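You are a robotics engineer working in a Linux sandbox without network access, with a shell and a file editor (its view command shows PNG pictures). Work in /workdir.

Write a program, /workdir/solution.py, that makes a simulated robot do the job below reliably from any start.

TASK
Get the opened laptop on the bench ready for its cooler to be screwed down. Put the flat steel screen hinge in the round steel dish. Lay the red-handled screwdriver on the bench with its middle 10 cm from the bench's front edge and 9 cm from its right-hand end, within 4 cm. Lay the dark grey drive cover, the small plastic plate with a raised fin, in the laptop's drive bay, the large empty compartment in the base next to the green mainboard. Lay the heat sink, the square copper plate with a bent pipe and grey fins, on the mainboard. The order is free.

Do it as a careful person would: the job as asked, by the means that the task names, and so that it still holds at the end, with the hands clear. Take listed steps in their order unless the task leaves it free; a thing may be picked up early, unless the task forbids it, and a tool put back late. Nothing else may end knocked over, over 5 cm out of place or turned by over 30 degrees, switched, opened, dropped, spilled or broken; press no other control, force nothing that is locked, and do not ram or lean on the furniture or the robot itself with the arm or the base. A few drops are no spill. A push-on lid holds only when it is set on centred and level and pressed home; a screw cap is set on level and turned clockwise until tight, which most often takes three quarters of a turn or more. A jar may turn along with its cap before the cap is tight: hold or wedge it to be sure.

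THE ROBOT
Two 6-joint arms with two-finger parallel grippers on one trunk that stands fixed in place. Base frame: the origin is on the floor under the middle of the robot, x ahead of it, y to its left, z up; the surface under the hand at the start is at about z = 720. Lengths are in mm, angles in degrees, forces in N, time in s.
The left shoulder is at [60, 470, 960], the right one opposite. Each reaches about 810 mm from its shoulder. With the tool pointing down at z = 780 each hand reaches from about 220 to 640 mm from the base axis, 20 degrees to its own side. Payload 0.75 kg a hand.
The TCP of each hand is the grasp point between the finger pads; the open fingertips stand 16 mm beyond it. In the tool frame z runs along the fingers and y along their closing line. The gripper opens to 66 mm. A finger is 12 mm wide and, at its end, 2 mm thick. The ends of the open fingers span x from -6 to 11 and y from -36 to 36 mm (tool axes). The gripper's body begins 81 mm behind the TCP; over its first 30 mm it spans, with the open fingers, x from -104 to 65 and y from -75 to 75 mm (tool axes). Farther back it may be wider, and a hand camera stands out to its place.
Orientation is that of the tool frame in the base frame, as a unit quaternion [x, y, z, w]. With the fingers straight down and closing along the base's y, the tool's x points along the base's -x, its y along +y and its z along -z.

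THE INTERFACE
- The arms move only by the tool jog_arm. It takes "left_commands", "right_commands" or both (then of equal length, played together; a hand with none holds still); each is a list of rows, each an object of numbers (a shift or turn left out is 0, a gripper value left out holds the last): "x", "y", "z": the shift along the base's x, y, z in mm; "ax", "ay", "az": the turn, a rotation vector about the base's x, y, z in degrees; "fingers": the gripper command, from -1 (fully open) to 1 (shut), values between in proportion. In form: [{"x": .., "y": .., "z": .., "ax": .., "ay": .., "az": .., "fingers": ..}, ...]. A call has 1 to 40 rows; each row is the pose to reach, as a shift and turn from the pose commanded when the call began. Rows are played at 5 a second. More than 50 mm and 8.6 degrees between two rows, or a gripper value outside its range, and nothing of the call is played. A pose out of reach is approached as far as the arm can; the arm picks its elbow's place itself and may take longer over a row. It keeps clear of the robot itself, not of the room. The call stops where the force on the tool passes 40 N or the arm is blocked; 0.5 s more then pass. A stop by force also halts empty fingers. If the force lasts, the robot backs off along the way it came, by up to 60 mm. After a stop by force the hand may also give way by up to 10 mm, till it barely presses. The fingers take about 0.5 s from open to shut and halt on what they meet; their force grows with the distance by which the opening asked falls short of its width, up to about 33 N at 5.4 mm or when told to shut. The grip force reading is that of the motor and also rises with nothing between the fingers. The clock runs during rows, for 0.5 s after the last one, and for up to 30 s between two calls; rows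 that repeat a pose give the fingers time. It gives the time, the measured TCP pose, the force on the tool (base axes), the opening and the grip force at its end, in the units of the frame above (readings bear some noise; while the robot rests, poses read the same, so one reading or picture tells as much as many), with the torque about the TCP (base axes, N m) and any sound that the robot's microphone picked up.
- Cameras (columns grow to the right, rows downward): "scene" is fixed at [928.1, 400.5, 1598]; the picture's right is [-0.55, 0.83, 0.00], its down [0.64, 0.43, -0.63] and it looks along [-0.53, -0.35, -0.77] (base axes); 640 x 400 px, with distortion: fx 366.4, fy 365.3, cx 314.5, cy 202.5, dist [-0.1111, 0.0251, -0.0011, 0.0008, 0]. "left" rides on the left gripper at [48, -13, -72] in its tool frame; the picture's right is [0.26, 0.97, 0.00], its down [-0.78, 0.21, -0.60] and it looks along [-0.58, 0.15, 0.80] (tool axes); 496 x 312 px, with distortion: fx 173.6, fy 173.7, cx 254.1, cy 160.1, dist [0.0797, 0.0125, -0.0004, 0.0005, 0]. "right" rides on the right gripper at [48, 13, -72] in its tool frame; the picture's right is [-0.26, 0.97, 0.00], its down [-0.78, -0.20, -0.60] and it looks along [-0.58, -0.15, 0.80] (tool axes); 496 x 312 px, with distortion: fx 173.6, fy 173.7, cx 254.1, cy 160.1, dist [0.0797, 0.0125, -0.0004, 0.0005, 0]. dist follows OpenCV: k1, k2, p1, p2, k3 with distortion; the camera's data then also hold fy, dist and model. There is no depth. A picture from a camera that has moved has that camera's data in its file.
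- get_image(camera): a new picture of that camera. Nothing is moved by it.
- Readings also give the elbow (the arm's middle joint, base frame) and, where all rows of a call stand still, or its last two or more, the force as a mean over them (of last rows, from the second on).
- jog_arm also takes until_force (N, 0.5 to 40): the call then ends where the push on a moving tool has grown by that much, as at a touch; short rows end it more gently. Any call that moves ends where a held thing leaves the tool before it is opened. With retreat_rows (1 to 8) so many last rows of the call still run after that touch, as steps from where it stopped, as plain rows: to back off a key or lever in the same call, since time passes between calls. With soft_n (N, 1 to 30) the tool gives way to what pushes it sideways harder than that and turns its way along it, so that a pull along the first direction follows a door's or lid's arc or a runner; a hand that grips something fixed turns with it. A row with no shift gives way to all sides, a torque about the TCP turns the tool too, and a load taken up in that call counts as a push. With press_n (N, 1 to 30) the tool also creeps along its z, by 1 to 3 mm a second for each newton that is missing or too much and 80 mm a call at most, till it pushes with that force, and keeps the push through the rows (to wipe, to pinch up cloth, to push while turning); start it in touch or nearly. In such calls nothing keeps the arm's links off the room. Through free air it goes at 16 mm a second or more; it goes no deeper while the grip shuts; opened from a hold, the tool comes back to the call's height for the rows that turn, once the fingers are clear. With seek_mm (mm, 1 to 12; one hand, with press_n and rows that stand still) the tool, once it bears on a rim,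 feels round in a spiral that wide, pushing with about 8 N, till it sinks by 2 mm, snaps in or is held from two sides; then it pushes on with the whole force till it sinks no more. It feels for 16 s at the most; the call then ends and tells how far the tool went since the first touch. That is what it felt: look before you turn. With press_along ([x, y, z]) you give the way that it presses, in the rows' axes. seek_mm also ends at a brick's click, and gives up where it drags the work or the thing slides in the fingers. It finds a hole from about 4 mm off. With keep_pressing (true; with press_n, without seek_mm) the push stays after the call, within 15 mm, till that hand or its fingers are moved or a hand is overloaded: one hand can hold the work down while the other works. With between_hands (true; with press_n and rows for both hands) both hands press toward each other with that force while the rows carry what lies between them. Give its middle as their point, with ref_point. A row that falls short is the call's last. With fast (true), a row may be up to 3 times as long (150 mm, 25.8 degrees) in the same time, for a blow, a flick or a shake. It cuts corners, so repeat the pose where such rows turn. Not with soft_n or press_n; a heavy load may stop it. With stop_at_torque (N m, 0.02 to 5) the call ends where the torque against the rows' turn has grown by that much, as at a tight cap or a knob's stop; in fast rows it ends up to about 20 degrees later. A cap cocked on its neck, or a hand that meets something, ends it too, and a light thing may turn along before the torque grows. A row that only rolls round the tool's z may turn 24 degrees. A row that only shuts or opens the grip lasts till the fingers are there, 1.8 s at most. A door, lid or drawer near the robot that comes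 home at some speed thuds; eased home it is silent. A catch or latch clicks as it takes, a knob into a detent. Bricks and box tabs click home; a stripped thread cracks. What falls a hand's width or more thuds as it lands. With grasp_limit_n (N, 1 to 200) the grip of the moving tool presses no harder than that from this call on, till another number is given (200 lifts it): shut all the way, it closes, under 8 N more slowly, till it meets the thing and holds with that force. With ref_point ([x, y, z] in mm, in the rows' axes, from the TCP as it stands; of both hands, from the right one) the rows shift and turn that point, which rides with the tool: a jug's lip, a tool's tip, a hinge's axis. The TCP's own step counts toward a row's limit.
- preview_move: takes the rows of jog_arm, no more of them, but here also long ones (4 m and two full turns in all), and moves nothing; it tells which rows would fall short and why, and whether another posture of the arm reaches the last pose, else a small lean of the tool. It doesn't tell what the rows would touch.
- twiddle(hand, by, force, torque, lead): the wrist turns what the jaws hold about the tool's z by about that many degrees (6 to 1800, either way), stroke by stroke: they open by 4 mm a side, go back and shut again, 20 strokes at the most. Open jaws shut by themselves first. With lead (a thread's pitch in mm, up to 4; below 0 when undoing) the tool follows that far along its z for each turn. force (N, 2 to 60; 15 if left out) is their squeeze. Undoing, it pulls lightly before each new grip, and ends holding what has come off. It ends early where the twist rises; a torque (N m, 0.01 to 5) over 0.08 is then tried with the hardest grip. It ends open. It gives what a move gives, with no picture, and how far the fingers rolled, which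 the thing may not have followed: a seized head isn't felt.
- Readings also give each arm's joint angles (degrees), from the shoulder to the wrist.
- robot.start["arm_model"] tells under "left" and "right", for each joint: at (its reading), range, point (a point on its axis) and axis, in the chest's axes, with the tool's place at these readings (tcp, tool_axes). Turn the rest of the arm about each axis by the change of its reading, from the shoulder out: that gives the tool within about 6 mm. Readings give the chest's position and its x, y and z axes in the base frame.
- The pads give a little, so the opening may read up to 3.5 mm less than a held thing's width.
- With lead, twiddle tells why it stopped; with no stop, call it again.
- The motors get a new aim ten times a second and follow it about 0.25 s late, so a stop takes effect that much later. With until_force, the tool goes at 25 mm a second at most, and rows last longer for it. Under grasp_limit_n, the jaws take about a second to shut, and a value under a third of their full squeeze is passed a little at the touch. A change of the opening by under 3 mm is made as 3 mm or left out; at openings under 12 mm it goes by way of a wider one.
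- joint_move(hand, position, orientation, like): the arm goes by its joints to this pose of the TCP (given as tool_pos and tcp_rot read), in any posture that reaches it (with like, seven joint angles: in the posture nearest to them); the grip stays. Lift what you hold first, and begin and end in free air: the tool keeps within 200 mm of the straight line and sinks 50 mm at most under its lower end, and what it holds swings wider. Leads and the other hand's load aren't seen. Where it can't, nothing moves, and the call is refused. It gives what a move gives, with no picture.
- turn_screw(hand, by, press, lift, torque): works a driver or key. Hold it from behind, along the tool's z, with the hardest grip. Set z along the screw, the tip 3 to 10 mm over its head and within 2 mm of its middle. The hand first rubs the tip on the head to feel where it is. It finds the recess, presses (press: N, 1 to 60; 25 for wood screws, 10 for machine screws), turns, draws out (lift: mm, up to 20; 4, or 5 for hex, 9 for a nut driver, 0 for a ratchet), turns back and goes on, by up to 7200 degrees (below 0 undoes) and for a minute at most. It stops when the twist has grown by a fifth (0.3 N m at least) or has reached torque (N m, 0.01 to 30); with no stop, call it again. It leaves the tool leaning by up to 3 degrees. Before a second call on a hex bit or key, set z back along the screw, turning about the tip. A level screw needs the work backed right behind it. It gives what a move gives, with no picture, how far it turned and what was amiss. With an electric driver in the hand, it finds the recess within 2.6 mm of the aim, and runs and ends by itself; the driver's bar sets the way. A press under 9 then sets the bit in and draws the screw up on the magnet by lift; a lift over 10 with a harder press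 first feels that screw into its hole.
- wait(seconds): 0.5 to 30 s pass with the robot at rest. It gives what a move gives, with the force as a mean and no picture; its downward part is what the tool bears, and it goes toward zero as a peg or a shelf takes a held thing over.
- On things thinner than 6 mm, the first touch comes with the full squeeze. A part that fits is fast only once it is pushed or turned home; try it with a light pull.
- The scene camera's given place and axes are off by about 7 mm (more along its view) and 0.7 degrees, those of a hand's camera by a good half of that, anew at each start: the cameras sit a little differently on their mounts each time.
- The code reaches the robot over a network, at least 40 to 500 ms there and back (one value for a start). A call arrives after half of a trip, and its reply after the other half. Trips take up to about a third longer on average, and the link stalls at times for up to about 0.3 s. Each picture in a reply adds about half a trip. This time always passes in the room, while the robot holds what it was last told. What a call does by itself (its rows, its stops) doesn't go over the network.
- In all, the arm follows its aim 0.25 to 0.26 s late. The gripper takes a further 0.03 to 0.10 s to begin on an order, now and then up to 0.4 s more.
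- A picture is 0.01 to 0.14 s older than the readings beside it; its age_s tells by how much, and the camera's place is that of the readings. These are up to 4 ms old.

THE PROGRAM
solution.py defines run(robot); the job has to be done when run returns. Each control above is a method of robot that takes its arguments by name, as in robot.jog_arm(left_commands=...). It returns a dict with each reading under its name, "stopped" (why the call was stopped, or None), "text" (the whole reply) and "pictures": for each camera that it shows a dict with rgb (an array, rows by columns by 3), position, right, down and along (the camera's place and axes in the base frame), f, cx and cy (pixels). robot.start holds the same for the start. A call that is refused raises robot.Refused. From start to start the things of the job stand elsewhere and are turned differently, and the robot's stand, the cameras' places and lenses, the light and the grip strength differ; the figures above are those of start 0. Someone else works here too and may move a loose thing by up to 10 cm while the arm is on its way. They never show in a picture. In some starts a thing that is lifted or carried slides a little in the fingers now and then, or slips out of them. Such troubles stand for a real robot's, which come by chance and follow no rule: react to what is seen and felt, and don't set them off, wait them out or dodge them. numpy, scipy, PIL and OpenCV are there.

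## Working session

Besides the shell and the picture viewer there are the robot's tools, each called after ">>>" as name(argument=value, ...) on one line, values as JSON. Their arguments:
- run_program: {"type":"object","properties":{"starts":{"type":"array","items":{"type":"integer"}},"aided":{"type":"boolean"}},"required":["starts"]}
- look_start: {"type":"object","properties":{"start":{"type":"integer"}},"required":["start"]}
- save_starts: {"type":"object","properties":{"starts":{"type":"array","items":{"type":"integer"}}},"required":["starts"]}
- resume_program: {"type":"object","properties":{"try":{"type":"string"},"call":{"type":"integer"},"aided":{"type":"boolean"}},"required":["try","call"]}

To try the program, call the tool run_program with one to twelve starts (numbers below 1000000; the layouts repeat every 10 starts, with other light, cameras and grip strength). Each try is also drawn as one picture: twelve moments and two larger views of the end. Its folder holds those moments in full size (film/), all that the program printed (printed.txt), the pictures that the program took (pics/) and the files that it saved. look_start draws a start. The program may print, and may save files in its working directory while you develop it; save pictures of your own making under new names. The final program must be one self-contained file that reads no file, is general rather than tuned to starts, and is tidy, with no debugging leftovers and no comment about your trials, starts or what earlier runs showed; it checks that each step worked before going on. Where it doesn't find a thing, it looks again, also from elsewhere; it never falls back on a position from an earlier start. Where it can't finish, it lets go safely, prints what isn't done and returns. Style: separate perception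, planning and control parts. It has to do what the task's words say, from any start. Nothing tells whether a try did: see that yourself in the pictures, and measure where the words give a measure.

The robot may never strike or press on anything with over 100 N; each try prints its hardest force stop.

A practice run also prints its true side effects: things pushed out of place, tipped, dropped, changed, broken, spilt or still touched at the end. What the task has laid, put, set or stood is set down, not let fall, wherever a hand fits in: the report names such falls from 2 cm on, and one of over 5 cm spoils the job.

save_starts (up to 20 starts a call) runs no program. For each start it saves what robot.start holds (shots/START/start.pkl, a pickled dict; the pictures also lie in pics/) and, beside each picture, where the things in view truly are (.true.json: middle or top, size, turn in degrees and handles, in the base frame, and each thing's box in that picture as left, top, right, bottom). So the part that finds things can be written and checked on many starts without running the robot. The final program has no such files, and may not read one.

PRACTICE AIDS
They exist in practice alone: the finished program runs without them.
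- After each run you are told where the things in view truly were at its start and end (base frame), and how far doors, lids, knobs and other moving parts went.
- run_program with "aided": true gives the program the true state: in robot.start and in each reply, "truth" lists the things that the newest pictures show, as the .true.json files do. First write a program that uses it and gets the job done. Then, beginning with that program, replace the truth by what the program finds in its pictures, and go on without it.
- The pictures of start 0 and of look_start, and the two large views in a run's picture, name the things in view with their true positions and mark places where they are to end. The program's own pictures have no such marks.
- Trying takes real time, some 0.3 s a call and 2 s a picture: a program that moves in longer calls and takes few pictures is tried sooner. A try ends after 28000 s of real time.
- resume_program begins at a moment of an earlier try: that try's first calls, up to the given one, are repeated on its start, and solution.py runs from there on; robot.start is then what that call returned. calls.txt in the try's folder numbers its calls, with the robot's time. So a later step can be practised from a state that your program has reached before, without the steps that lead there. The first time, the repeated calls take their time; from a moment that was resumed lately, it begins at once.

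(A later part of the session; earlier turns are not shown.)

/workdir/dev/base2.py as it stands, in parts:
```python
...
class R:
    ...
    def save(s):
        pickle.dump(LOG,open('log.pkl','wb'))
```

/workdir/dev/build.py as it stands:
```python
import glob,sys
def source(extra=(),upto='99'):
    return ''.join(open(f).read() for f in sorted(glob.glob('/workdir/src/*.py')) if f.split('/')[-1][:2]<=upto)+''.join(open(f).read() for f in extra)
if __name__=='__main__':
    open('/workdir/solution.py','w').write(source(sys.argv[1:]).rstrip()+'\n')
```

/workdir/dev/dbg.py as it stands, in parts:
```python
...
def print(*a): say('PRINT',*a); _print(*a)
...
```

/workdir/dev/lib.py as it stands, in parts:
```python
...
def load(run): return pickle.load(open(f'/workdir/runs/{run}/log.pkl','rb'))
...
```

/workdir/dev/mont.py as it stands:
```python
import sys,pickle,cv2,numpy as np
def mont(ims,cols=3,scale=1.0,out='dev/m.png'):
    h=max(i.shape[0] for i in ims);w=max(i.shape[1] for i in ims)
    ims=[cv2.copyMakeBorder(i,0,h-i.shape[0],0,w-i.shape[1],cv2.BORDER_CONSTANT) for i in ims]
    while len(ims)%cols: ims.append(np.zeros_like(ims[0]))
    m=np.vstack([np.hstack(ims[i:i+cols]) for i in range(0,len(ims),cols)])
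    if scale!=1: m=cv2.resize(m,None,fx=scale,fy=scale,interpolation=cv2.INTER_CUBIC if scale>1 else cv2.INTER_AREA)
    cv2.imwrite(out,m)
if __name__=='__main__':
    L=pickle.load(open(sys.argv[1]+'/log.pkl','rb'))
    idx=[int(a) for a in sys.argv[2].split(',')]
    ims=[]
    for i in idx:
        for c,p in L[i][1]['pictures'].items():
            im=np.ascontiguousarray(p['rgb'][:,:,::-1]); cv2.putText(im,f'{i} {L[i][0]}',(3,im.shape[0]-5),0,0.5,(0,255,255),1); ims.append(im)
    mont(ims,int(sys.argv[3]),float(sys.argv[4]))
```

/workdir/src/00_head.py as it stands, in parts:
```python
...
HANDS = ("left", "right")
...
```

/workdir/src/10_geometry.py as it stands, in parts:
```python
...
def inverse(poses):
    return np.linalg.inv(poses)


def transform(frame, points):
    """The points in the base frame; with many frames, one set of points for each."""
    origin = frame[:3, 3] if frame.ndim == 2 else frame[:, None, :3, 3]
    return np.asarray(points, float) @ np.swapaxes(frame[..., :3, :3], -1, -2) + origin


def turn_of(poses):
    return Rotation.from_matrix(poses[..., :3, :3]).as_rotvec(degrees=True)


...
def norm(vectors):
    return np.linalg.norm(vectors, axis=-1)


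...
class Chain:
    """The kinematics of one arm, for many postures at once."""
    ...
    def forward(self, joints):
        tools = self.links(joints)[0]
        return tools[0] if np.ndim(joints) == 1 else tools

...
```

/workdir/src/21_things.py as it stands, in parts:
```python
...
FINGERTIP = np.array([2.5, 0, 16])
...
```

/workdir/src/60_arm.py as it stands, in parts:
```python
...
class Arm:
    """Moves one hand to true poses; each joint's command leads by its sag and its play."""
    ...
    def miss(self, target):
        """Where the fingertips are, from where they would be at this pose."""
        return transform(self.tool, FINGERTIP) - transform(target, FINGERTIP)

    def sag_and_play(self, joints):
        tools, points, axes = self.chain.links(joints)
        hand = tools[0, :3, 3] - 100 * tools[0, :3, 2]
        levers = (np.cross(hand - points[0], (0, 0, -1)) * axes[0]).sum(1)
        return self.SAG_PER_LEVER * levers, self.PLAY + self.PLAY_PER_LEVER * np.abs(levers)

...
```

```bash
cd /workdir/dev; python3 - <<'E'
import pickle,numpy as np
np.set_printoptions(suppress=True,precision=1,linewidth=200)
L,E=pickle.load(open('/workdir/runs/046_start269/log.pkl','rb'))
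for e in E:
    if e['kind']=='follow' and 78<=e['call']<=88:
        print('call',e['call'],'q0',e['q0'],'lead',e['lead']); print(e['path'][-5:]); print('q1',e['q1'])
for i in range(78,87):
    s=L[i].get('state'); print(i,s['command']['right'],s['lead']['right'],np.array(s['readings']['right_joint angles'])[[0,1,3,4,5,6]])
print(L[80]['text'][:1500])
E
```

```text
call 78 q0 [ 26.5  42.3  65.4  10.1  54.3 -36.3] lead [-0.1 -1.1  0.5  0.1 -0.2 -0.2]
[[ 32.1  28.9  83.6  10.6  56.7 -54.5]
 [ 34.3  25.3  88.   10.5  58.1 -59.6]
 [ 36.5  22.2  91.6  10.4  59.6 -64. ]
 [ 38.5  19.9  94.2  10.3  61.  -67.3]
 [ 40.   18.3  95.8  10.2  62.  -69.6]]
q1 [ 40.   17.4  97.3  11.4  60.4 -70.6]
call 80 q0 [ 40.   17.4  97.3  11.4  60.4 -70.6] lead [ 0.1 -0.9  0.5 -1.2  0.2 -0.2]
[[57.6 45.7 51.4 -1.2 68.8 46. ]
 [58.1 47.4 48.3 -1.6 69.8 50.5]
 [58.5 49.1 45.3 -2.  70.8 54.4]
 [58.9 50.6 42.5 -2.3 71.8 57.8]
 [59.2 52.  39.9 -2.6 72.7 60.6]]
q1 [58.3 57.5 29.1  0.8 80.9 58.4]
call 82 q0 [58.3 57.5 29.1  0.8 80.9 58.4] lead [ 0.1  1.1 -0.5 -0.1  0.2  0.2]
[[43.1 48.  60.6  2.8 56.9 51.8]
 [40.1 48.5 62.3  3.2 54.3 50.5]
 [37.4 49.3 63.   3.5 52.4 49.4]
 [35.3 50.2 63.2  3.7 51.1 48.6]
 [33.8 51.  63.   3.9 50.2 48. ]]
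q1 [34.1 46.3 71.8  3.1 45.8 48.6]
call 84 q0 [34.1 46.3 71.8  3.1 45.8 48.6] lead [-0.1  1.1 -9.2  0.1 -0.2 -0.2]
[[34.1 47.8 70.2  3.3 45.8 48.5]
 [34.  50.3 67.7  3.6 46.  48.3]
 [33.9 52.8 65.   3.8 46.4 48.1]
 [33.9 54.5 63.1  4.  46.7 47.9]]
q1 [33.8 49.6 75.6  3.8 48.5 48.6]
call 86 q0 [34.1 49.4 75.7  3.7 47.8 48.9] lead [0. 0. 0. 0. 0. 0.]
[[34.1 48.5 75.8  3.6 48.5 49. ]
 [34.1 47.2 75.8  3.6 49.8 49.1]
 [34.1 45.8 75.8  3.5 51.2 49.2]
 [34.1 44.6 75.7  3.4 52.5 49.3]
 [34.1 43.8 75.6  3.4 53.4 49.4]]
q1 [33.9 44.9 75.2  3.5 53.8 48.9]
call 87 q0 [33.9 44.9 75.2  3.5 53.8 48.9] lead [ 0.2 -1.  -0.  -0.1  0.2  0.6]
[[34.8 41.7 67.  -0.4 64.4 43.8]
 [35.3 41.2 61.9 -2.1 69.6 41.6]
 [35.7 41.4 56.1 -3.7 74.9 39.6]
 [36.1 42.2 50.2 -5.  79.7 37.8]
 [36.4 43.2 45.4 -5.9 83.4 36.6]]
q1 [36.  43.9 43.1 -5.1 83.9 35.7]
78 [ 37.7  15.4 100.1  17.8  59.  -76.8] [ 0.1 -0.9  0.5 -1.2  0.2 -0.2] [ 38.3  17.   97.8  15.6  60.3 -74. ]
79 [ 37.7  15.4 100.1  17.8  59.  -76.8] [ 0.1 -0.9  0.5 -1.2  0.2 -0.2] [ 38.3  17.   97.8  15.6  60.3 -74. ]
80 [56.9 51.7 41.7  4.9 71.3 54.8] [ 0.1  1.1 -0.5 -0.1  0.2  0.2] [56.6 57.1 29.6  5.  80.8 55. ]
81 [56.9 51.7 41.7  4.9 71.3 54.8] [ 0.1  1.1 -0.5 -0.1  0.2  0.2] [56.6 57.1 29.6  5.  80.8 55. ]
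82 [32.1 45.2 75.7  8.3 40.2 44. ] [-0.1  1.1 -9.2  0.1 -0.2 -0.2] [32.4 45.9 72.3  7.3 45.7 45.2]
83 [32.1 45.2 75.7  8.3 40.2 44. ] [-0.1  1.1 -9.2  0.1 -0.2 -0.2] [32.4 45.9 72.3  7.3 45.7 45.2]
84 [32.1 49.2 76.1  8.  48.4 45.2] [0. 0. 0. 0. 0. 0.] [32.1 49.2 76.1  8.  48.4 45.2]
85 [32.1 49.2 76.1  8.  48.4 45.2] [0. 0. 0. 0. 0. 0.] [32.4 49.  76.2  7.9 47.7 45.5]
86 [32.1 42.6 75.5  7.7 54.3 45.8] [ 0.2 -1.  -0.  -0.1  0.2  0.6] [32.2 44.5 75.7  7.7 53.7 45.5]
time_s: 202.4
left_tool_pos: [238.3, 469.6, 998.9]
left_tcp_rot: [-0.04, 0.999, 0.008, 0.008]
left_contact_force: [0.2, 0.4, -0.9]
left_moment: [-0.02, -0.01, 0.0]
left_gripper_width: 66.0
left_gripper_force: 0.0
left_joint angles: [1.3, -34.7, 0.0, 132.8, -1.0, 81.1, 6.0]
left_elbow: [-61.9, 473.0, 1240.0]
right_tool_pos: [391.1, 62.7, 896.1]
right_tcp_rot: [-0.012, 0.993, 0.115, 0.026]
right_contact_force: [-17.8, -26.6, -2.8]
right_moment: [0.3, -0.1, 0.02]
right_gripper_width: 66.0
right_gripper_force: 0.0
right_joint angles: [56.6, 57.1, 0.0, 29.6, 5.0, 80.8, 55.0]
right_elbow: [217.0, -233.0, 1073.0]
right joints allow a turn about the tool's z of: [120.0, -230.0]
chest position: [0.1, -0.0, 960.0]
chest axes: [[1.0, 0.0, 0.0], [0.0, 1.0, 0.0], [0.0, 0.0, 1.0]]
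```

```bash
cd /workdir/dev; cat lib.py | head -40; cat > t123.py <<'E'
import pickle,sys,numpy as np
from build import source
exec(source())
np.set_printoptions(suppress=True,precision=1,linewidth=200)
L,E=pickle.load(open(f'/workdir/runs/{sys.argv[1]}/log.pkl','rb'))
st=L[0]; h='right'
ch=Chain(st['arm_model'][h],st['chest position']); A=Arm.__new__(Arm); A.chain=ch
for i in range(int(sys.argv[2]),int(sys.argv[3])):
    d=L[i]
    if d['call'][0]!='jog_arm' or h+'_commands' not in d['call'][1] or 'state' not in d: continue
    s=d['state']; q=np.array(s['readings'][h+'_joint angles'])[Chain.MOVING]; c=s['command'][h]; l=s['lead'][h]
    exp=q+l-A.sag_and_play(q)[0]; Tc,Te=ch.forward([c,exp]); 
    print(i,len(d['call'][1][h+'_commands']),'q',q,'lead',l,'bias',c-exp,'cart',(Tc-Te)[:3,3],turn_of(inverse(Te)@Tc),'STOP' if d['stopped'] else '')
E
python3 t123.py 046_start269 50 130
```

```text
import os
os.environ.setdefault('OMP_NUM_THREADS','1'); os.environ.setdefault('OPENBLAS_NUM_THREADS','1')
import pickle,time,json,glob,sys
from build import source
open(f'/tmp/_sol{os.getpid()}.py','w').write(source()); os.system(f'cp /tmp/_sol{os.getpid()}.py /workdir/dev/.s{os.getpid()}; mv /workdir/dev/.s{os.getpid()} /workdir/dev/_sol.py; rm /tmp/_sol{os.getpid()}.py')
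from _sol import *
from mont import mont
cv2.setNumThreads(1)
np.set_printoptions(suppress=True,linewidth=200,precision=2)
def load(run): return pickle.load(open(f'/workdir/runs/{run}/log.pkl','rb'))
def u8(a): return np.ascontiguousarray(np.clip(a,0,255).astype(np.uint8)[:,:,::-1])
THINGS={t.name:t for t in (HINGE,COVER,SINK,SCREWDRIVER,DISH)}
TN={'hinge':'steel screen hinge','drive cover':'grey drive cover','heat sink':'copper heat sink','screwdriver':'red screwdriver','dish':'screw dish'}
def evpic(LOG,e):
    d=LOG[e['pic']]['pictures']; p=Picture(list(d.values())[0],e['hand'],e['joints']); p.frame=e['frame']
    p.clear=np.unpackbits(e['clear'])[:p.clear.size].reshape(p.clear.shape).astype(np.float32); p.index=e['pic']; return p
def truth_at(LOG,i,name):
    for t in LOG[i].get('truth') or []:
        if t['name']==TN.get(name,name): return t
def overlay(p,items,label='',k=1):
    im=cv2.resize(u8(p.rgb),None,fx=k,fy=k,interpolation=cv2.INTER_CUBIC)
    for (th,place),col in zip(items,[(0,255,255),(255,0,255),(255,255,0),(0,0,255)]*3):
        o=Outline(th,transform(inverse(place),p.frame[:3,3]),4)
        for u in p.project(transform(place,o.points)):
            if np.abs(u).max()<3000: cv2.circle(im,tuple(((u+0.5)*k-0.5).round().astype(int).tolist()),1 if k>1 else 0,col,-1)
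    cv2.putText(im,f'{p.index} {label}',(3,im.shape[0]-6),0,0.55,(0,255,255),2); return im
class FakeLink(Link):
    def __init__(s,LOG): s.LOG=LOG; s.start=s.readings=LOG[0]; s.i=0
    def at(s,i):
        s.i=i; s.readings=[d for d in s.LOG[:i+1] if 'left_tool_pos' in d][-1]
    def call(s,name,**k): return s.LOG[s.i]
def eyes_at(LOG,i):
    """Eyes with the state logged after call i"""
    link=FakeLink(LOG); st=LOG[0]
    E=Eyes(link,{h:Chain(st['arm_model'][h],st['chest position']) for h in HANDS}); set_state(E,LOG,i)
    def pic(i):
        link.at(i); cam=LOG[i]['call'][1]['camera']; p=E.scene_picture() if cam=='scene' else E.hand_picture(cam); p.index=i; return p
    return E,pic
def set_state(E,LOG,i):
    s=next(LOG[k]['state'] for k in list(range(i,len(LOG)))+list(range(i,0,-1)) if 'state' in LOG[k]); c=E.calibration; r=E.room
50 10 q [ 38.3  19.4  95.2  14.9  61.6 -73.3] lead [ 0.1 -0.9  0.5  0.1 -0.2 -0.2] bias [-0.1 -0.4 -0.6  0.1  1.2  0.2] cart [-0.5 -0.1  6. ] [-0.2 -0.1  0. ] 
52 11 q [  34.2   53.9   55.2    1.3   61.4 -132.5] lead [-0.1  1.1 -0.5 -0.1  0.2 -0.2] bias [ 0.1  0.6 -1.4 -0.3  1.6  0.1] cart [-0.2  0.1  0.8] [-0.7 -0.4 -0.1] 
54 4 q [  34.6   58.5   54.3    0.6   58.3 -132.5] lead [-0.2  1.1 -0.2  0.2 -0.2 -0.2] bias [ 0.1  0.4 -1.4 -0.3  1.4  0.1] cart [0.6 0.6 2.1] [-0.5 -0.2 -0.1] 
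56 4 q [  34.3   59.    54.2    1.    57.7 -132.4] lead [-0.2  1.1 -0.1 -0.  -0.   0.4] bias [ 0.1  0.4 -1.4 -0.3  1.4  0.1] cart [0.6 0.6 2.1] [-0.5 -0.2 -0.1] 
57 4 q [  34.3   59.5   54.2    1.    57.4 -132.2] lead [-0.2  1.1 -0.1 -0.2  0.2  0.2] bias [ 0.1  0.4 -1.4 -0.3  1.4  0.1] cart [0.6 0.6 2.1] [-0.5 -0.2 -0.1] 
58 4 q [  34.3   59.9   53.9    0.5   57.6 -132.2] lead [-0.2  0.8  0.2  0.2 -0.   0.2] bias [ 0.1  0.4 -1.4 -0.3  1.4  0.1] cart [0.6 0.6 2.1] [-0.5 -0.2 -0.1] 
59 5 q [  34.3   59.9   53.7    0.5   57.7 -132.2] lead [0. 0. 0. 0. 0. 0.] bias [ 0.1  0.4 -1.2 -0.3  1.3  0.1] cart [-0.   0.2  1. ] [-0.6 -0.3 -0.1] 
60 5 q [  34.3   55.5   53.2    0.6   62.8 -132.6] lead [0. 0. 0. 0. 0. 0.] bias [ 0.   1.4  0.7 -0.   0.   0. ] cart [ -6.4  -4.3 -18.5] [-1.6 -1.4  0. ] STOP
61 5 q [  34.3   55.5   53.2    0.6   62.6 -132.6] lead [0. 0. 0. 0. 0. 0.] bias [ 0.   1.4  0.7 -0.   0.2  0. ] cart [ -6.9  -4.7 -18.7] [-1.7 -1.6  0. ] 
62 5 q [  34.3   52.3   50.7    0.7   68.9 -132.7] lead [ 0.  -1.1 -0.5  0.2  0.2 -0.5] bias [ 0.   0.7  0.9 -0.   0.1  0. ] cart [ -4.6  -3.1 -12.8] [-1.3 -1.2  0. ] 
63 15 q [ 34.9  49.1  45.   -2.4  79.4 -49.1] lead [-0.4 -1.1  5.2 -0.1  0.2  0.2] bias [ 0.  -2.   0.9  1.9 -4.3 -0.7] cart [ 7.4 13.  17. ] [ 2.9 -4.9 -0.3] 
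64 16 q [34.7 45.9 32.5 -0.3 89.1 32.2] lead [-0.1 -1.1 -0.5 -0.1  0.2  0.2] bias [  0.   -5.5  15.2   0.6 -10.5   0.1] cart [ -6.4  -2.  -25.5] [-0.9 -0.4  0.1] 
66 14 q [ 46.8  45.3  50.5 -15.9  80.2 106.3] lead [ 0.1  1.1  0.5 -0.1 -0.2  0.2] bias [ 0.6 -2.9  7.4 -2.2 -5.4  2.6] cart [-5.3 -5.1 -8.3] [-1.8 -1.3  0.2] 
68 14 q [34.6 36.9 61.4 -1.8 73.  33.3] lead [-0.1 -1.   0.5  0.1 -0.2 -0.2] bias [-0.2 -2.9  7.5  0.6 -6.4 -0.4] cart [ -6.8  -4.3 -11.4] [-1.5 -1.3 -0.1] 
69 14 q [ 21.3  28.8  74.4  15.4  59.2 -42.9] lead [-0.1 -1.   0.5  0.1 -0.2 -0.2] bias [-0.7 -0.9  4.4  3.  -3.1 -3.1] cart [ -6.9  -2.9 -13.1] [-1.2 -1.2 -0. ] 
71 20 q [ 46.1  41.5  74.7 -32.5  56.   57.5] lead [ 0.1  1.   0.5 -0.1 -0.2  0.2] bias [ 0.  -0.7  5.2 -2.5 -5.2  3.6] cart [ -6.2  -5.3 -16.8] [-1.1 -1.2  0. ] 
73 12 q [ 42.1  52.4  48.4 -19.2  73.7 109. ] lead [-0.1  1.1 -0.5  0.1  0.2  0.2] bias [ 0.6 -1.6  6.8 -2.4 -5.5  3.2] cart [ -5.3  -4.  -16.8] [-1.3 -1.2  0.2] 
75 14 q [33.4 48.8 53.6 -3.5 68.4 35.8] lead [-0.1 -1.1  0.5  0.1 -0.2 -0.2] bias [-0.  -2.4  7.   0.4 -6.4 -0.2] cart [ -5.7  -1.8 -11.5] [-1.4 -1.2 -0.2] 
76 14 q [ 24.8  41.9  65.9  14.3  54.2 -39.7] lead [-0.1 -1.1  0.5  0.1 -0.2 -0.2] bias [-0.7 -0.6  4.   3.4 -3.2 -3.6] cart [ -5.8  -2.6 -12.4] [-1.4 -1.3 -0.2] 
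78 8 q [ 38.3  17.   97.8  15.6  60.3 -74. ] lead [ 0.1 -0.9  0.5 -1.2  0.2 -0.2] bias [-0.7  0.3  2.6  3.4 -1.5 -2.6] cart [ -7.9  -1.6 -12.5] [-1.6 -2.2  0.5] 
80 24 q [56.6 57.1 29.6  5.  80.8 55. ] lead [ 0.1  1.1 -0.5 -0.1  0.2  0.2] bias [ 0.2 -5.1 13.4  0.  -9.7 -0.4] cart [ -4.2  -4.3 -17.2] [-1.1 -0.9  0.1] 
82 10 q [32.4 45.9 72.3  7.3 45.7 45.2] lead [-0.1  1.1 -9.2  0.1 -0.2 -0.2] bias [-0.2 -0.4 13.3  0.8 -5.2 -1. ] cart [-44.5 -29.9 -69.8] [5.9 4.8 0.9] 
84 5 q [32.1 49.2 76.1  8.  48.4 45.2] lead [0. 0. 0. 0. 0. 0.] bias [ 0.   1.3  0.6 -0.   0.  -0. ] cart [ -7.3  -4.6 -14.7] [1.5 1.2 0.2] STOP
85 5 q [32.4 49.  76.2  7.9 47.7 45.5] lead [0. 0. 0. 0. 0. 0.] bias [-0.3  1.5  0.5  0.1  0.7 -0.3] cart [ -8.1  -7.9 -16.5] [2.  1.7 0.3] 
86 5 q [32.2 44.5 75.7  7.7 53.7 45.5] lead [ 0.2 -1.  -0.  -0.1  0.2  0.6] bias [-0.3  0.4  0.5  0.1  0.4 -0.3] cart [-3.1 -4.9 -6.7] [0.9 0.8 0.1] 
87 7 q [34.3 43.5 43.6 -0.9 83.8 32.3] lead [ 0.1  1.1 -0.5 -0.1  0.2 -0.2] bias [ 0.1 -0.3  2.9 -0.7 -0.1  0.6] cart [ -6.   -6.4 -13.7] [1.9 1.7 0.4] 
89 14 q [ 48.2  49.9  38.9 -21.1  88.1 108.2] lead [ 0.1  1.1 -0.5 -0.1  0.2  0.2] bias [-0.5 -1.5  5.3  1.8 -2.4  1.1] cart [ -6.1  -5.8 -15.5] [1.9 1.3 0.3] 
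91 14 q [34.2 37.5 59.7  0.5 73.2 32.2] lead [-0.1 -1.1  0.5  0.1 -0.2 -0.2] bias [ 0.1 -0.5  2.1 -0.5  0.1  0.5] cart [-6.5 -5.6 -8. ] [1.3 1.3 0.3] 
92 14 q [ 20.6  32.3  68.6  19.2  65.8 -45.6] lead [-0.1 -1.   0.5  0.1 -0.2 -0.2] bias [ 0.5 -1.8  4.5 -2.  -3.1  0.8] cart [-7.3 -5.5 -9.9] [1.7 1.2 0.2] 
94 20 q [ 47.2  38.9  79.4 -39.8  49.5  63.7] lead [ 0.1  1.   0.5 -0.1 -0.2  0.2] bias [ 0.1  1.   0.7 -0.2  1.2  1.3] cart [ -5.6  -7.3 -13.8] [2.  1.6 0.2] 
96 13 q [ 43.1  52.7  48.  -20.9  75.8 109.4] lead [-0.1  1.1 -0.5  0.1  0.2  0.2] bias [-0.4 -0.2  2.7  1.7 -1.1  0.5] cart [ -6.9  -4.1 -14.1] [1.9 1.3 0.5] 
98 14 q [32.8 47.8 55.   0.5 66.8 32.8] lead [-0.1 -1.1  0.5  0.1 -0.2 -0.2] bias [ 0.1  0.2  0.9 -0.4  0.8  0.2] cart [-5.7 -4.5 -8.3] [ 1.4  1.5 -0. ] 
99 14 q [ 23.7  45.   60.4  18.9  60.7 -44. ] lead [-0.1 -1.1  0.5  0.1 -0.2 -0.2] bias [ 0.4 -1.1  3.4 -2.  -2.4  1. ] cart [-5.3 -4.8 -9. ] [1.4 1.3 0.2] 
101 8 q [ 37.6  18.4  95.7  14.4  63.4 -74.1] lead [ 0.1 -0.9  0.5 -0.1  0.2 -0.2] bias [ 1.2 -1.6  4.1 -1.9 -3.9  2.1] cart [-8.2 -4.6 -9.4] [1.7 1.5 0.6] 
103 24 q [58.6 49.7 42.9 -0.7 68.5 58.8] lead [ 0.1  1.1 -0.5 -0.1  0.2  0.2] bias [0.1 0.2 1.9 0.4 0.1 0.5] cart [ -5.4  -5.4 -15.1] [1.8 1.5 0.6] 
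105 17 q [ 47.8  51.1  51.7  -3.7  67.5 -36.7] lead [-0.1  1.1  0.5 -0.1 -0.2 -0.2] bias [ 0.9 -0.8  3.7 -2.8 -2.2  2.6] cart [ -5.8  -4.8 -10.4] [1.6 1.8 0.2] 
106 16 q [  39.7   61.7   40.8  -13.8   75.3 -122.8] lead [-0.1  1.1 -0.5 -0.1  0.2 -0.2] bias [ 0.  -3.2  9.6 -0.9 -8.1  1.9] cart [ -5.3  -4.7 -15.8] [1.4 1.3 0.1] 
108 4 q [  38.6   62.1   48.2  -11.9   65.6 -122.6] lead [-0.1  1.1  0.5  0.1 -0.2  0.4] bias [ 0.2 -2.5  8.3 -1.4 -7.7  1.9] cart [ -7.2  -4.2 -13.7] [ 1.5  1.6 -0.1] 
109 4 q [  38.8   62.6   48.6  -12.7   63.9 -121.8] lead [ 0.1  1.2  0.1 -0.1 -0.2  0.2] bias [ 0.2 -2.5  8.3 -1.4 -7.4  2.1] cart [ -8.1  -4.6 -13.5] [1.4 1.4 0. ] 
110 4 q [  39.    63.9   46.6  -12.6   65.2 -121.8] lead [-0.1  1.1 -0.5  0.2  0.2  0.2] bias [ 0.2 -2.5  8.3 -1.4 -7.5  2.1] cart [ -7.2  -4.2 -14.4] [1.4 1.5 0. ] 
111 4 q [  39.    64.1   46.3  -12.6   64.9 -121.7] lead [-0.2  1.  -0.1  0.2 -0.1  0.1] bias [ 0.2 -2.5  8.3 -1.4 -7.5  2.1] cart [ -7.4  -4.2 -14.4] [1.4 1.5 0. ] 
112 4 q [  38.5   64.1   46.5  -11.6   64.8 -122.4] lead [-0.3  1.  -0.3  0.1  0.7 -0.2] bias [ 0.2 -2.5  8.3 -1.1 -7.5  1.9] cart [ -7.8  -3.8 -14.6] [1.4 1.3 0. ] 
113 5 q [  38.6   64.1   46.5  -11.5   65.1 -122.6] lead [0. 0. 0. 0. 0. 0.] bias [ 0.1 -2.5  8.3 -1.2 -7.8  2.1] cart [ -6.3  -4.  -14.5] [1.6 1.5 0.3] 
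114 5 q [  38.7   60.3   46.   -11.1   69.8 -123.7] lead [-0.1 -1.1  0.3  0.2  0.2 -0.2] bias [ 0.1 -3.8  8.3 -1.2 -7.9  2. ] cart [-1.7 -1.3 -2.3] [2.5 2.5 0.5] 
116 15 q [ 33.8  45.9  72.2  -1.7  67.7 -39.9] lead [-0.1 -1.   0.5  0.1  0.2  0.2] bias [ 0.8 -0.6  2.8 -2.4 -2.8  2.2] cart [-3.7 -3.1 -7.4] [2.1 0.9 0.4] 
117 15 q [29.4 39.6 85.5  2.7 73.7 44.6] lead [-0.1 -1.   0.5  0.1  0.2  0.2] bias [-0.3  1.2  0.1  0.   0.1  0.2] cart [-3.  -4.2 -9.3] [1.  1.1 0.5] 
119 4 q [28.1 44.1 83.   5.3 72.8 42.6] lead [-0.1  1.  -0.5  0.1  0.3 -0.2] bias [-0.1  1.8  0.  -0.2  0.1  0. ] cart [ -5.4  -4.2 -13.3] [1.5 1.3 0.2] 
120 4 q [28.3 45.  82.6  5.1 73.1 42.4] lead [ 0.2  1.  -0.2 -0.1  0.3  0. ] bias [-0.1  1.7  0.  -0.2  0.1  0. ] cart [ -5.2  -4.2 -12.5] [1.4 1.2 0.2] 
121 4 q [28.4 45.4 82.6  5.  72.5 42.4] lead [ 0.1  1.2 -0.2 -0.   0.1  0. ] bias [-0.1  1.7  0.  -0.2  0.1  0. ] cart [ -5.4  -4.3 -12.6] [1.4 1.2 0.2] 
122 4 q [28.3 45.9 82.6  5.  72.1 42.2] lead [-0.1  1.3 -0.2 -0.   0.   0.2] bias [-0.1  1.7  0.  -0.2  0.1  0. ] cart [ -5.6  -4.4 -12.6] [1.4 1.2 0.2] 
123 4 q [28.3 46.6 82.6  5.  71.5 42.2] lead [-0.1  1.3 -0.2 -0.   0.1  0.2] bias [-0.1  1.7  0.  -0.2  0.1  0. ] cart [ -5.8  -4.5 -12.5] [1.4 1.2 0.2] 
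124 4 q [28.3 47.1 82.6  5.  70.9 42.1] lead [-0.1  1.2 -0.2 -0.   0.2  0.3] bias [-0.1  1.7  0.  -0.2  0.1  0. ] cart [ -5.9  -4.5 -12.5] [1.4 1.2 0.2] 
125 5 q [28.3 47.1 82.6  5.1 70.9 42.1] lead [0. 0. 0. 0. 0. 0.] bias [-0.1  1.7  0.  -0.3  0.1  0. ] cart [ -5.5  -4.7 -12.7] [1.5 1.2 0.1] 
126 5 q [28.4 41.7 82.7  5.1 76.2 42.1] lead [-0.1 -1.  -0.3  0.   0.2  0. ] bias [-0.1  1.2  0.  -0.3  0.5  0. ] cart [-3.9 -3.8 -8.5] [1.4 1.1 0.1] 
127 9 q [ 41.6  12.9 112.1  -9.9  55.7  92.1] lead [ 0.1 -0.9  0.5 -0.1 -0.2  0.2] bias [-0.8  0.6  1.6  1.6 -0.9 -0.8] cart [ -6.3  -6.1 -11.6] [1.5 1.4 0.6] 
129 5 q [54.3 17.4 96.5 -6.7 65.6 87.1] lead [ 0.1  0.9 -0.5  0.1  0.2 -0.2] bias [-0.1  1.   1.7  1.5 -1.  -0.2] cart [ -7.7  -3.5 -16.1] [1.7 1.6 0.3] 
```

```bash
cd /workdir/dev; cat > t124.py <<'E'
from lib import *
import re
rows=[]; leads=[]
runs=[r for r in sorted(os.listdir('/workdir/runs')) if r[:3] in sys.argv[1:] and os.path.exists(f'/workdir/runs/{r}/log.pkl')]
for r in runs:
    L,E=load(r); st=L[0]
    for h in HANDS:
        ch=Chain(st['arm_model'][h],st['chest position']); A=Arm.__new__(Arm); A.chain=ch
        def cb(i):
            s=L[i]['state']; q=np.array(s['readings'][h+'_joint angles'])[Chain.MOVING]; l=s['lead'][h]
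            Tc,Te=ch.forward([s['command'][h],q+l-A.sag_and_play(q)[0]]); return transform(Tc,FINGERTIP)-transform(Te,FINGERTIP),l
        stops=[i for i,d in enumerate(L) if d.get('stopped') and h in d['stopped']]
        for e in E:
            if e['kind']!='follow' or e['hand']!=h: continue
            i=e['call']
            if L[i].get('stopped') or 'state' not in L[i] or 'command' not in L[i]['state']: continue
            j=i-(1+(len(e['path'])-1)//24)
            if j<1 or 'state' not in L[j]: continue
            Ta,Tb,T0=ch.forward([e['path'][-1],e['q1'],e['q0']]); miss=norm(transform(Ta,FINGERTIP)-transform(Tb,FINGERTIP))
            (b1,l1),(b0,l0)=cb(i),cb(j)
            rows.append((any(s<i for s in stops),norm((Ta-T0)[:3,3]),miss,norm(b1-b0),np.abs(l1).max(),*b1))
    del L,E
R=np.array(rows); np.save('t124.npy',R); print(len(runs),'runs')
for after in (0,1):
    for lo,hi in ((0,20),(20,80),(80,2000)):
        m=(R[:,0]==after)&(R[:,1]>=lo)&(R[:,1]<hi)
        P=lambda c: np.percentile(R[m,c],[50,90,99,100]).round(1)
        print('after stop' if after else 'normal',lo,hi,m.sum(),'miss',P(2),'cart change',P(3),'lead',P(4),'mean bias',R[m,5:].mean(0))
E
ls ../runs | cut -c1-3 | uniq -c | tail -22 | tr '\n' ' '; time python3 t124.py 030 031 033 034 035 036 037 038 045 046
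```

```text
      6 023       1 024       1 025       8 026      10 029       6 030      10 031      10 032       1 033       1 034       1 035       1 036       3 037      10 038      10 039       1 040       2 041       4 042       1 043       1 044       6 045       4 046 39 runs
normal 0 20 1425 miss [1.7 3.9 6.9 9.5] cart change [0.1 2.  6.4 9.8] lead [0.9 1.3 1.9 2.6] mean bias [0.21 0.16 2.75]
normal 20 80 1258 miss [ 2.9  6.3 11.8 29.4] cart change [ 2.9  6.7 11.2 26.1] lead [1.  1.1 1.4 2.8] mean bias [0.1  0.15 3.8 ]
normal 80 2000 1621 miss [ 2.9  5.9  9.5 16.1] cart change [ 2.8  5.5  8.9 17.4] lead [0.9 1.1 1.4 2.6] mean bias [-0.27  0.12  2.58]
after stop 0 20 465 miss [1.8 3.9 7.3 9.2] cart change [0.2 2.  7.3 8.8] lead [1.  1.4 2.1 2.6] mean bias [-4.79 -3.25 -9.53]
after stop 20 80 330 miss [ 3.7  8.3 15.5 59. ] cart change [ 3.9 11.5 19.9 56.8] lead [1.  1.1 1.9 2.3] mean bias [-4.04 -2.83 -8.02]
after stop 80 2000 367 miss [ 4.6  8.6 17.9 48.2] cart change [ 3.1  7.6 22.5 73.2] lead [1.  1.1 2.9 9.2] mean bias [-4.48 -2.74 -9.73]
real	0m12.619s
user	0m5.091s
sys	0m7.289s
```

```bash
cd /workdir/dev; cat > t125.py <<'E'
from lib import *
np.set_printoptions(precision=1)
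runs=[r for r in sorted(os.listdir('/workdir/runs')) if r[:3] in sys.argv[2:] and os.path.exists(f'/workdir/runs/{r}/log.pkl')]
for r in runs:
    L,E=load(r); st=L[0]
    for h in HANDS:
        ch=Chain(st['arm_model'][h],st['chest position'])
        stops=[i for i,d in enumerate(L) if d.get('stopped') and h in d['stopped']]
        for e in E:
            if e['kind']!='follow' or e['hand']!=h or L[e['call']].get('stopped'): continue
            Ta,Tb,T0=ch.forward([e['path'][-1],e['q1'],e['q0']]); miss=transform(Tb,FINGERTIP)-transform(Ta,FINGERTIP)
            if norm(miss)>float(sys.argv[1]): print(r,e['call'],h[0],'S' if any(s<e['call'] for s in stops) else '-','move',(Ta-T0)[:3,3].round(),'miss',miss.round(),'z',Ta[2,3].round(),'lead',e['lead'],'elbow',e['q0'][2].round(),e['q1'][2].round())
    del L,E
E
python3 t125.py 12.5 030 031 033 034 035 036 037 038 045 046
```

```text
030_start157 36 r - move [ -41. -252.   97.] miss [-11.  -7. -10.] z 925.0 lead [-0.1 -1.1 -2.1  0.1 -0.2  0.2] elbow 51.0 96.0
031_start165 96 r S move [-85.  60.  -2.] miss [ 3. 10. 14.] z 901.0 lead [-0.1 -1.1  3.   0.1  0.2  0.2] elbow 40.0 54.0
031_start165 167 r S move [178. 441. -69.] miss [16. -5.  0.] z 935.0 lead [-0.1 -0.6  0.5 -0.1  0.2  0.2] elbow 131.0 52.0
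031_start165 175 r S move [-131. -139.    7.] miss [-15.  -3.  -6.] z 924.0 lead [-0.1  1.1 -0.5 -0.1  0.2  0.2] elbow 40.0 100.0
031_start165 214 r S move [-203. -597.  156.] miss [  0.   9. -10.] z 1000.0 lead [ 0.1  1.2 -0.5  0.1 -0.2  0.2] elbow 47.0 134.0
031_start173 134 l - move [-123. -133.    3.] miss [ 7. -4. 11.] z 801.0 lead [ 0.  -1.1  0.8  0.1  0.2  0.1] elbow 50.0 57.0
031_start173 135 l - move [ -6.   3. -39.] miss [ 3. -4. 12.] z 773.0 lead [ 0.1  2.1 -0.5 -0.2  0.2  0.2] elbow 57.0 57.0
031_start174 147 r - move [ 128.  100. -127.] miss [ -9.  -4. -10.] z 876.0 lead [-0.1 -0.6 -1.3  0.1  0.2 -0.2] elbow 132.0 130.0
037_start184 132 r S move [-178. -112.    6.] miss [ 6.  2. 12.] z 790.0 lead [ 0.  -1.1  0.7 -0.3  0.2  0.5] elbow 51.0 107.0
045_start260 231 r - move [-0. -0. 50.] miss [ -5.  -6. -11.] z 789.0 lead [0. 0. 0. 0. 0. 0.] elbow 97.0 98.0
045_start261 179 r - move [-0. -0. 50.] miss [ -6. -14. -25.] z 795.0 lead [0. 0. 0. 0. 0. 0.] elbow 107.0 107.0
045_start261 243 r - move [-0. -0. 50.] miss [ -3.  -8. -11.] z 796.0 lead [0. 0. 0. 0. 0. 0.] elbow 106.0 106.0
045_start265 101 r - move [-0. -0. 50.] miss [ -3.  -5. -12.] z 791.0 lead [0. 0. 0. 0. 0. 0.] elbow 61.0 61.0
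045_start265 184 r - move [-0. -0. 50.] miss [ -5.  -6. -12.] z 795.0 lead [0. 0. 0. 0. 0. 0.] elbow 94.0 94.0
045_start267 155 r - move [-0. -0. 50.] miss [ -3.  -6. -12.] z 794.0 lead [0. 0. 0. 0. 0. 0.] elbow 105.0 105.0
045_start268 143 r - move [-0. -0. 50.] miss [ -3.  -8. -10.] z 794.0 lead [0. 0. 0. 0. 0. 0.] elbow 106.0 107.0
045_start268 198 r - move [-0. -0. 50.] miss [ -3.  -6. -11.] z 794.0 lead [0. 0. 0. 0. 0. 0.] elbow 97.0 97.0
046_start263 36 r - move [ -40. -255.   92.] miss [-10.  -6.  -8.] z 931.0 lead [-0.1 -1.1 -1.5  0.1 -0.2  0.2] elbow 53.0 96.0
046_start264 162 r S move [ -14. -129. -106.] miss [-10. -15.   4.] z 787.0 lead [ 0.1  1.1 -0.5 -0.1  0.2  0.2] elbow 41.0 106.0
046_start264 211 r S move [ -18. -160. -114.] miss [-11. -12.   2.] z 788.0 lead [ 0.1  1.1 -0.5 -0.1  0.2  0.2] elbow 41.0 99.0
046_start264 247 r S move [  8.   7. -33.] miss [ 6.  2. 19.] z 754.0 lead [-0.1  2.4  0.5  0.1 -0.2 -0.2] elbow 84.0 81.0
046_start264 417 r S move [  2.   1. -38.] miss [ 5.  1. 13.] z 774.0 lead [-0.1  2.6  0.5  0.1 -0.2 -0.2] elbow 92.0 90.0
046_start269 64 r S move [-12. -18. 118.] miss [13. 19. 43.] z 949.0 lead [ 0.  -1.1 -0.5  0.2  0.2 -0.5] elbow 50.0 32.0
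046_start269 66 r S move [-52.  46. -62.] miss [ -9.  -4. -19.] z 929.0 lead [-0.1 -1.1 -0.5 -0.1  0.2  0.2] elbow 32.0 50.0
046_start269 82 r S move [ 164. -194. -106.] miss [-17. -11.   3.] z 788.0 lead [ 0.1  1.1 -0.5 -0.1  0.2  0.2] elbow 29.0 72.0
046_start269 103 r S move [ 10. 231. -11.] miss [ 1. 10. 11.] z 895.0 lead [ 0.1 -0.9  0.5 -0.1  0.2 -0.2] elbow 95.0 42.0
046_start269 162 r S move [ -4.  -4. -42.] miss [16. 33. 46.] z 768.0 lead [ 0.1  1.1  8.7 -0.1 -0.2 -0.2] elbow 34.0 37.0
046_start269 194 r S move [-52.  22.  -1.] miss [ 9. -9.  0.] z 818.0 lead [-0.1  1.1 -0.5  2.8  0.2  0.2] elbow 45.0 42.0
046_start269 216 r S move [ -11. -107. -115.] miss [-10.  -7. -10.] z 787.0 lead [ 0.1  1.1 -0.5 -0.1  0.2  0.2] elbow 41.0 74.0
046_start269 218 r S move [  9.   6. -20.] miss [ 5.  4. 15.] z 757.0 lead [-0.1  1.3  0.5  0.1 -0.2 -0.2] elbow 74.0 71.0
046_start269 267 r S move [-54.  30.   6.] miss [ 2. -0. 14.] z 885.0 lead [-0.1  1.7 -0.5  0.1  0.2 -0.2] elbow 49.0 51.0
046_start269 315 r S move [  4.   8. -34.] miss [ 5.  6. 29.] z 752.0 lead [-0.1  3.9  0.5  0.1 -0.2 -0.2] elbow 71.0 66.0
```

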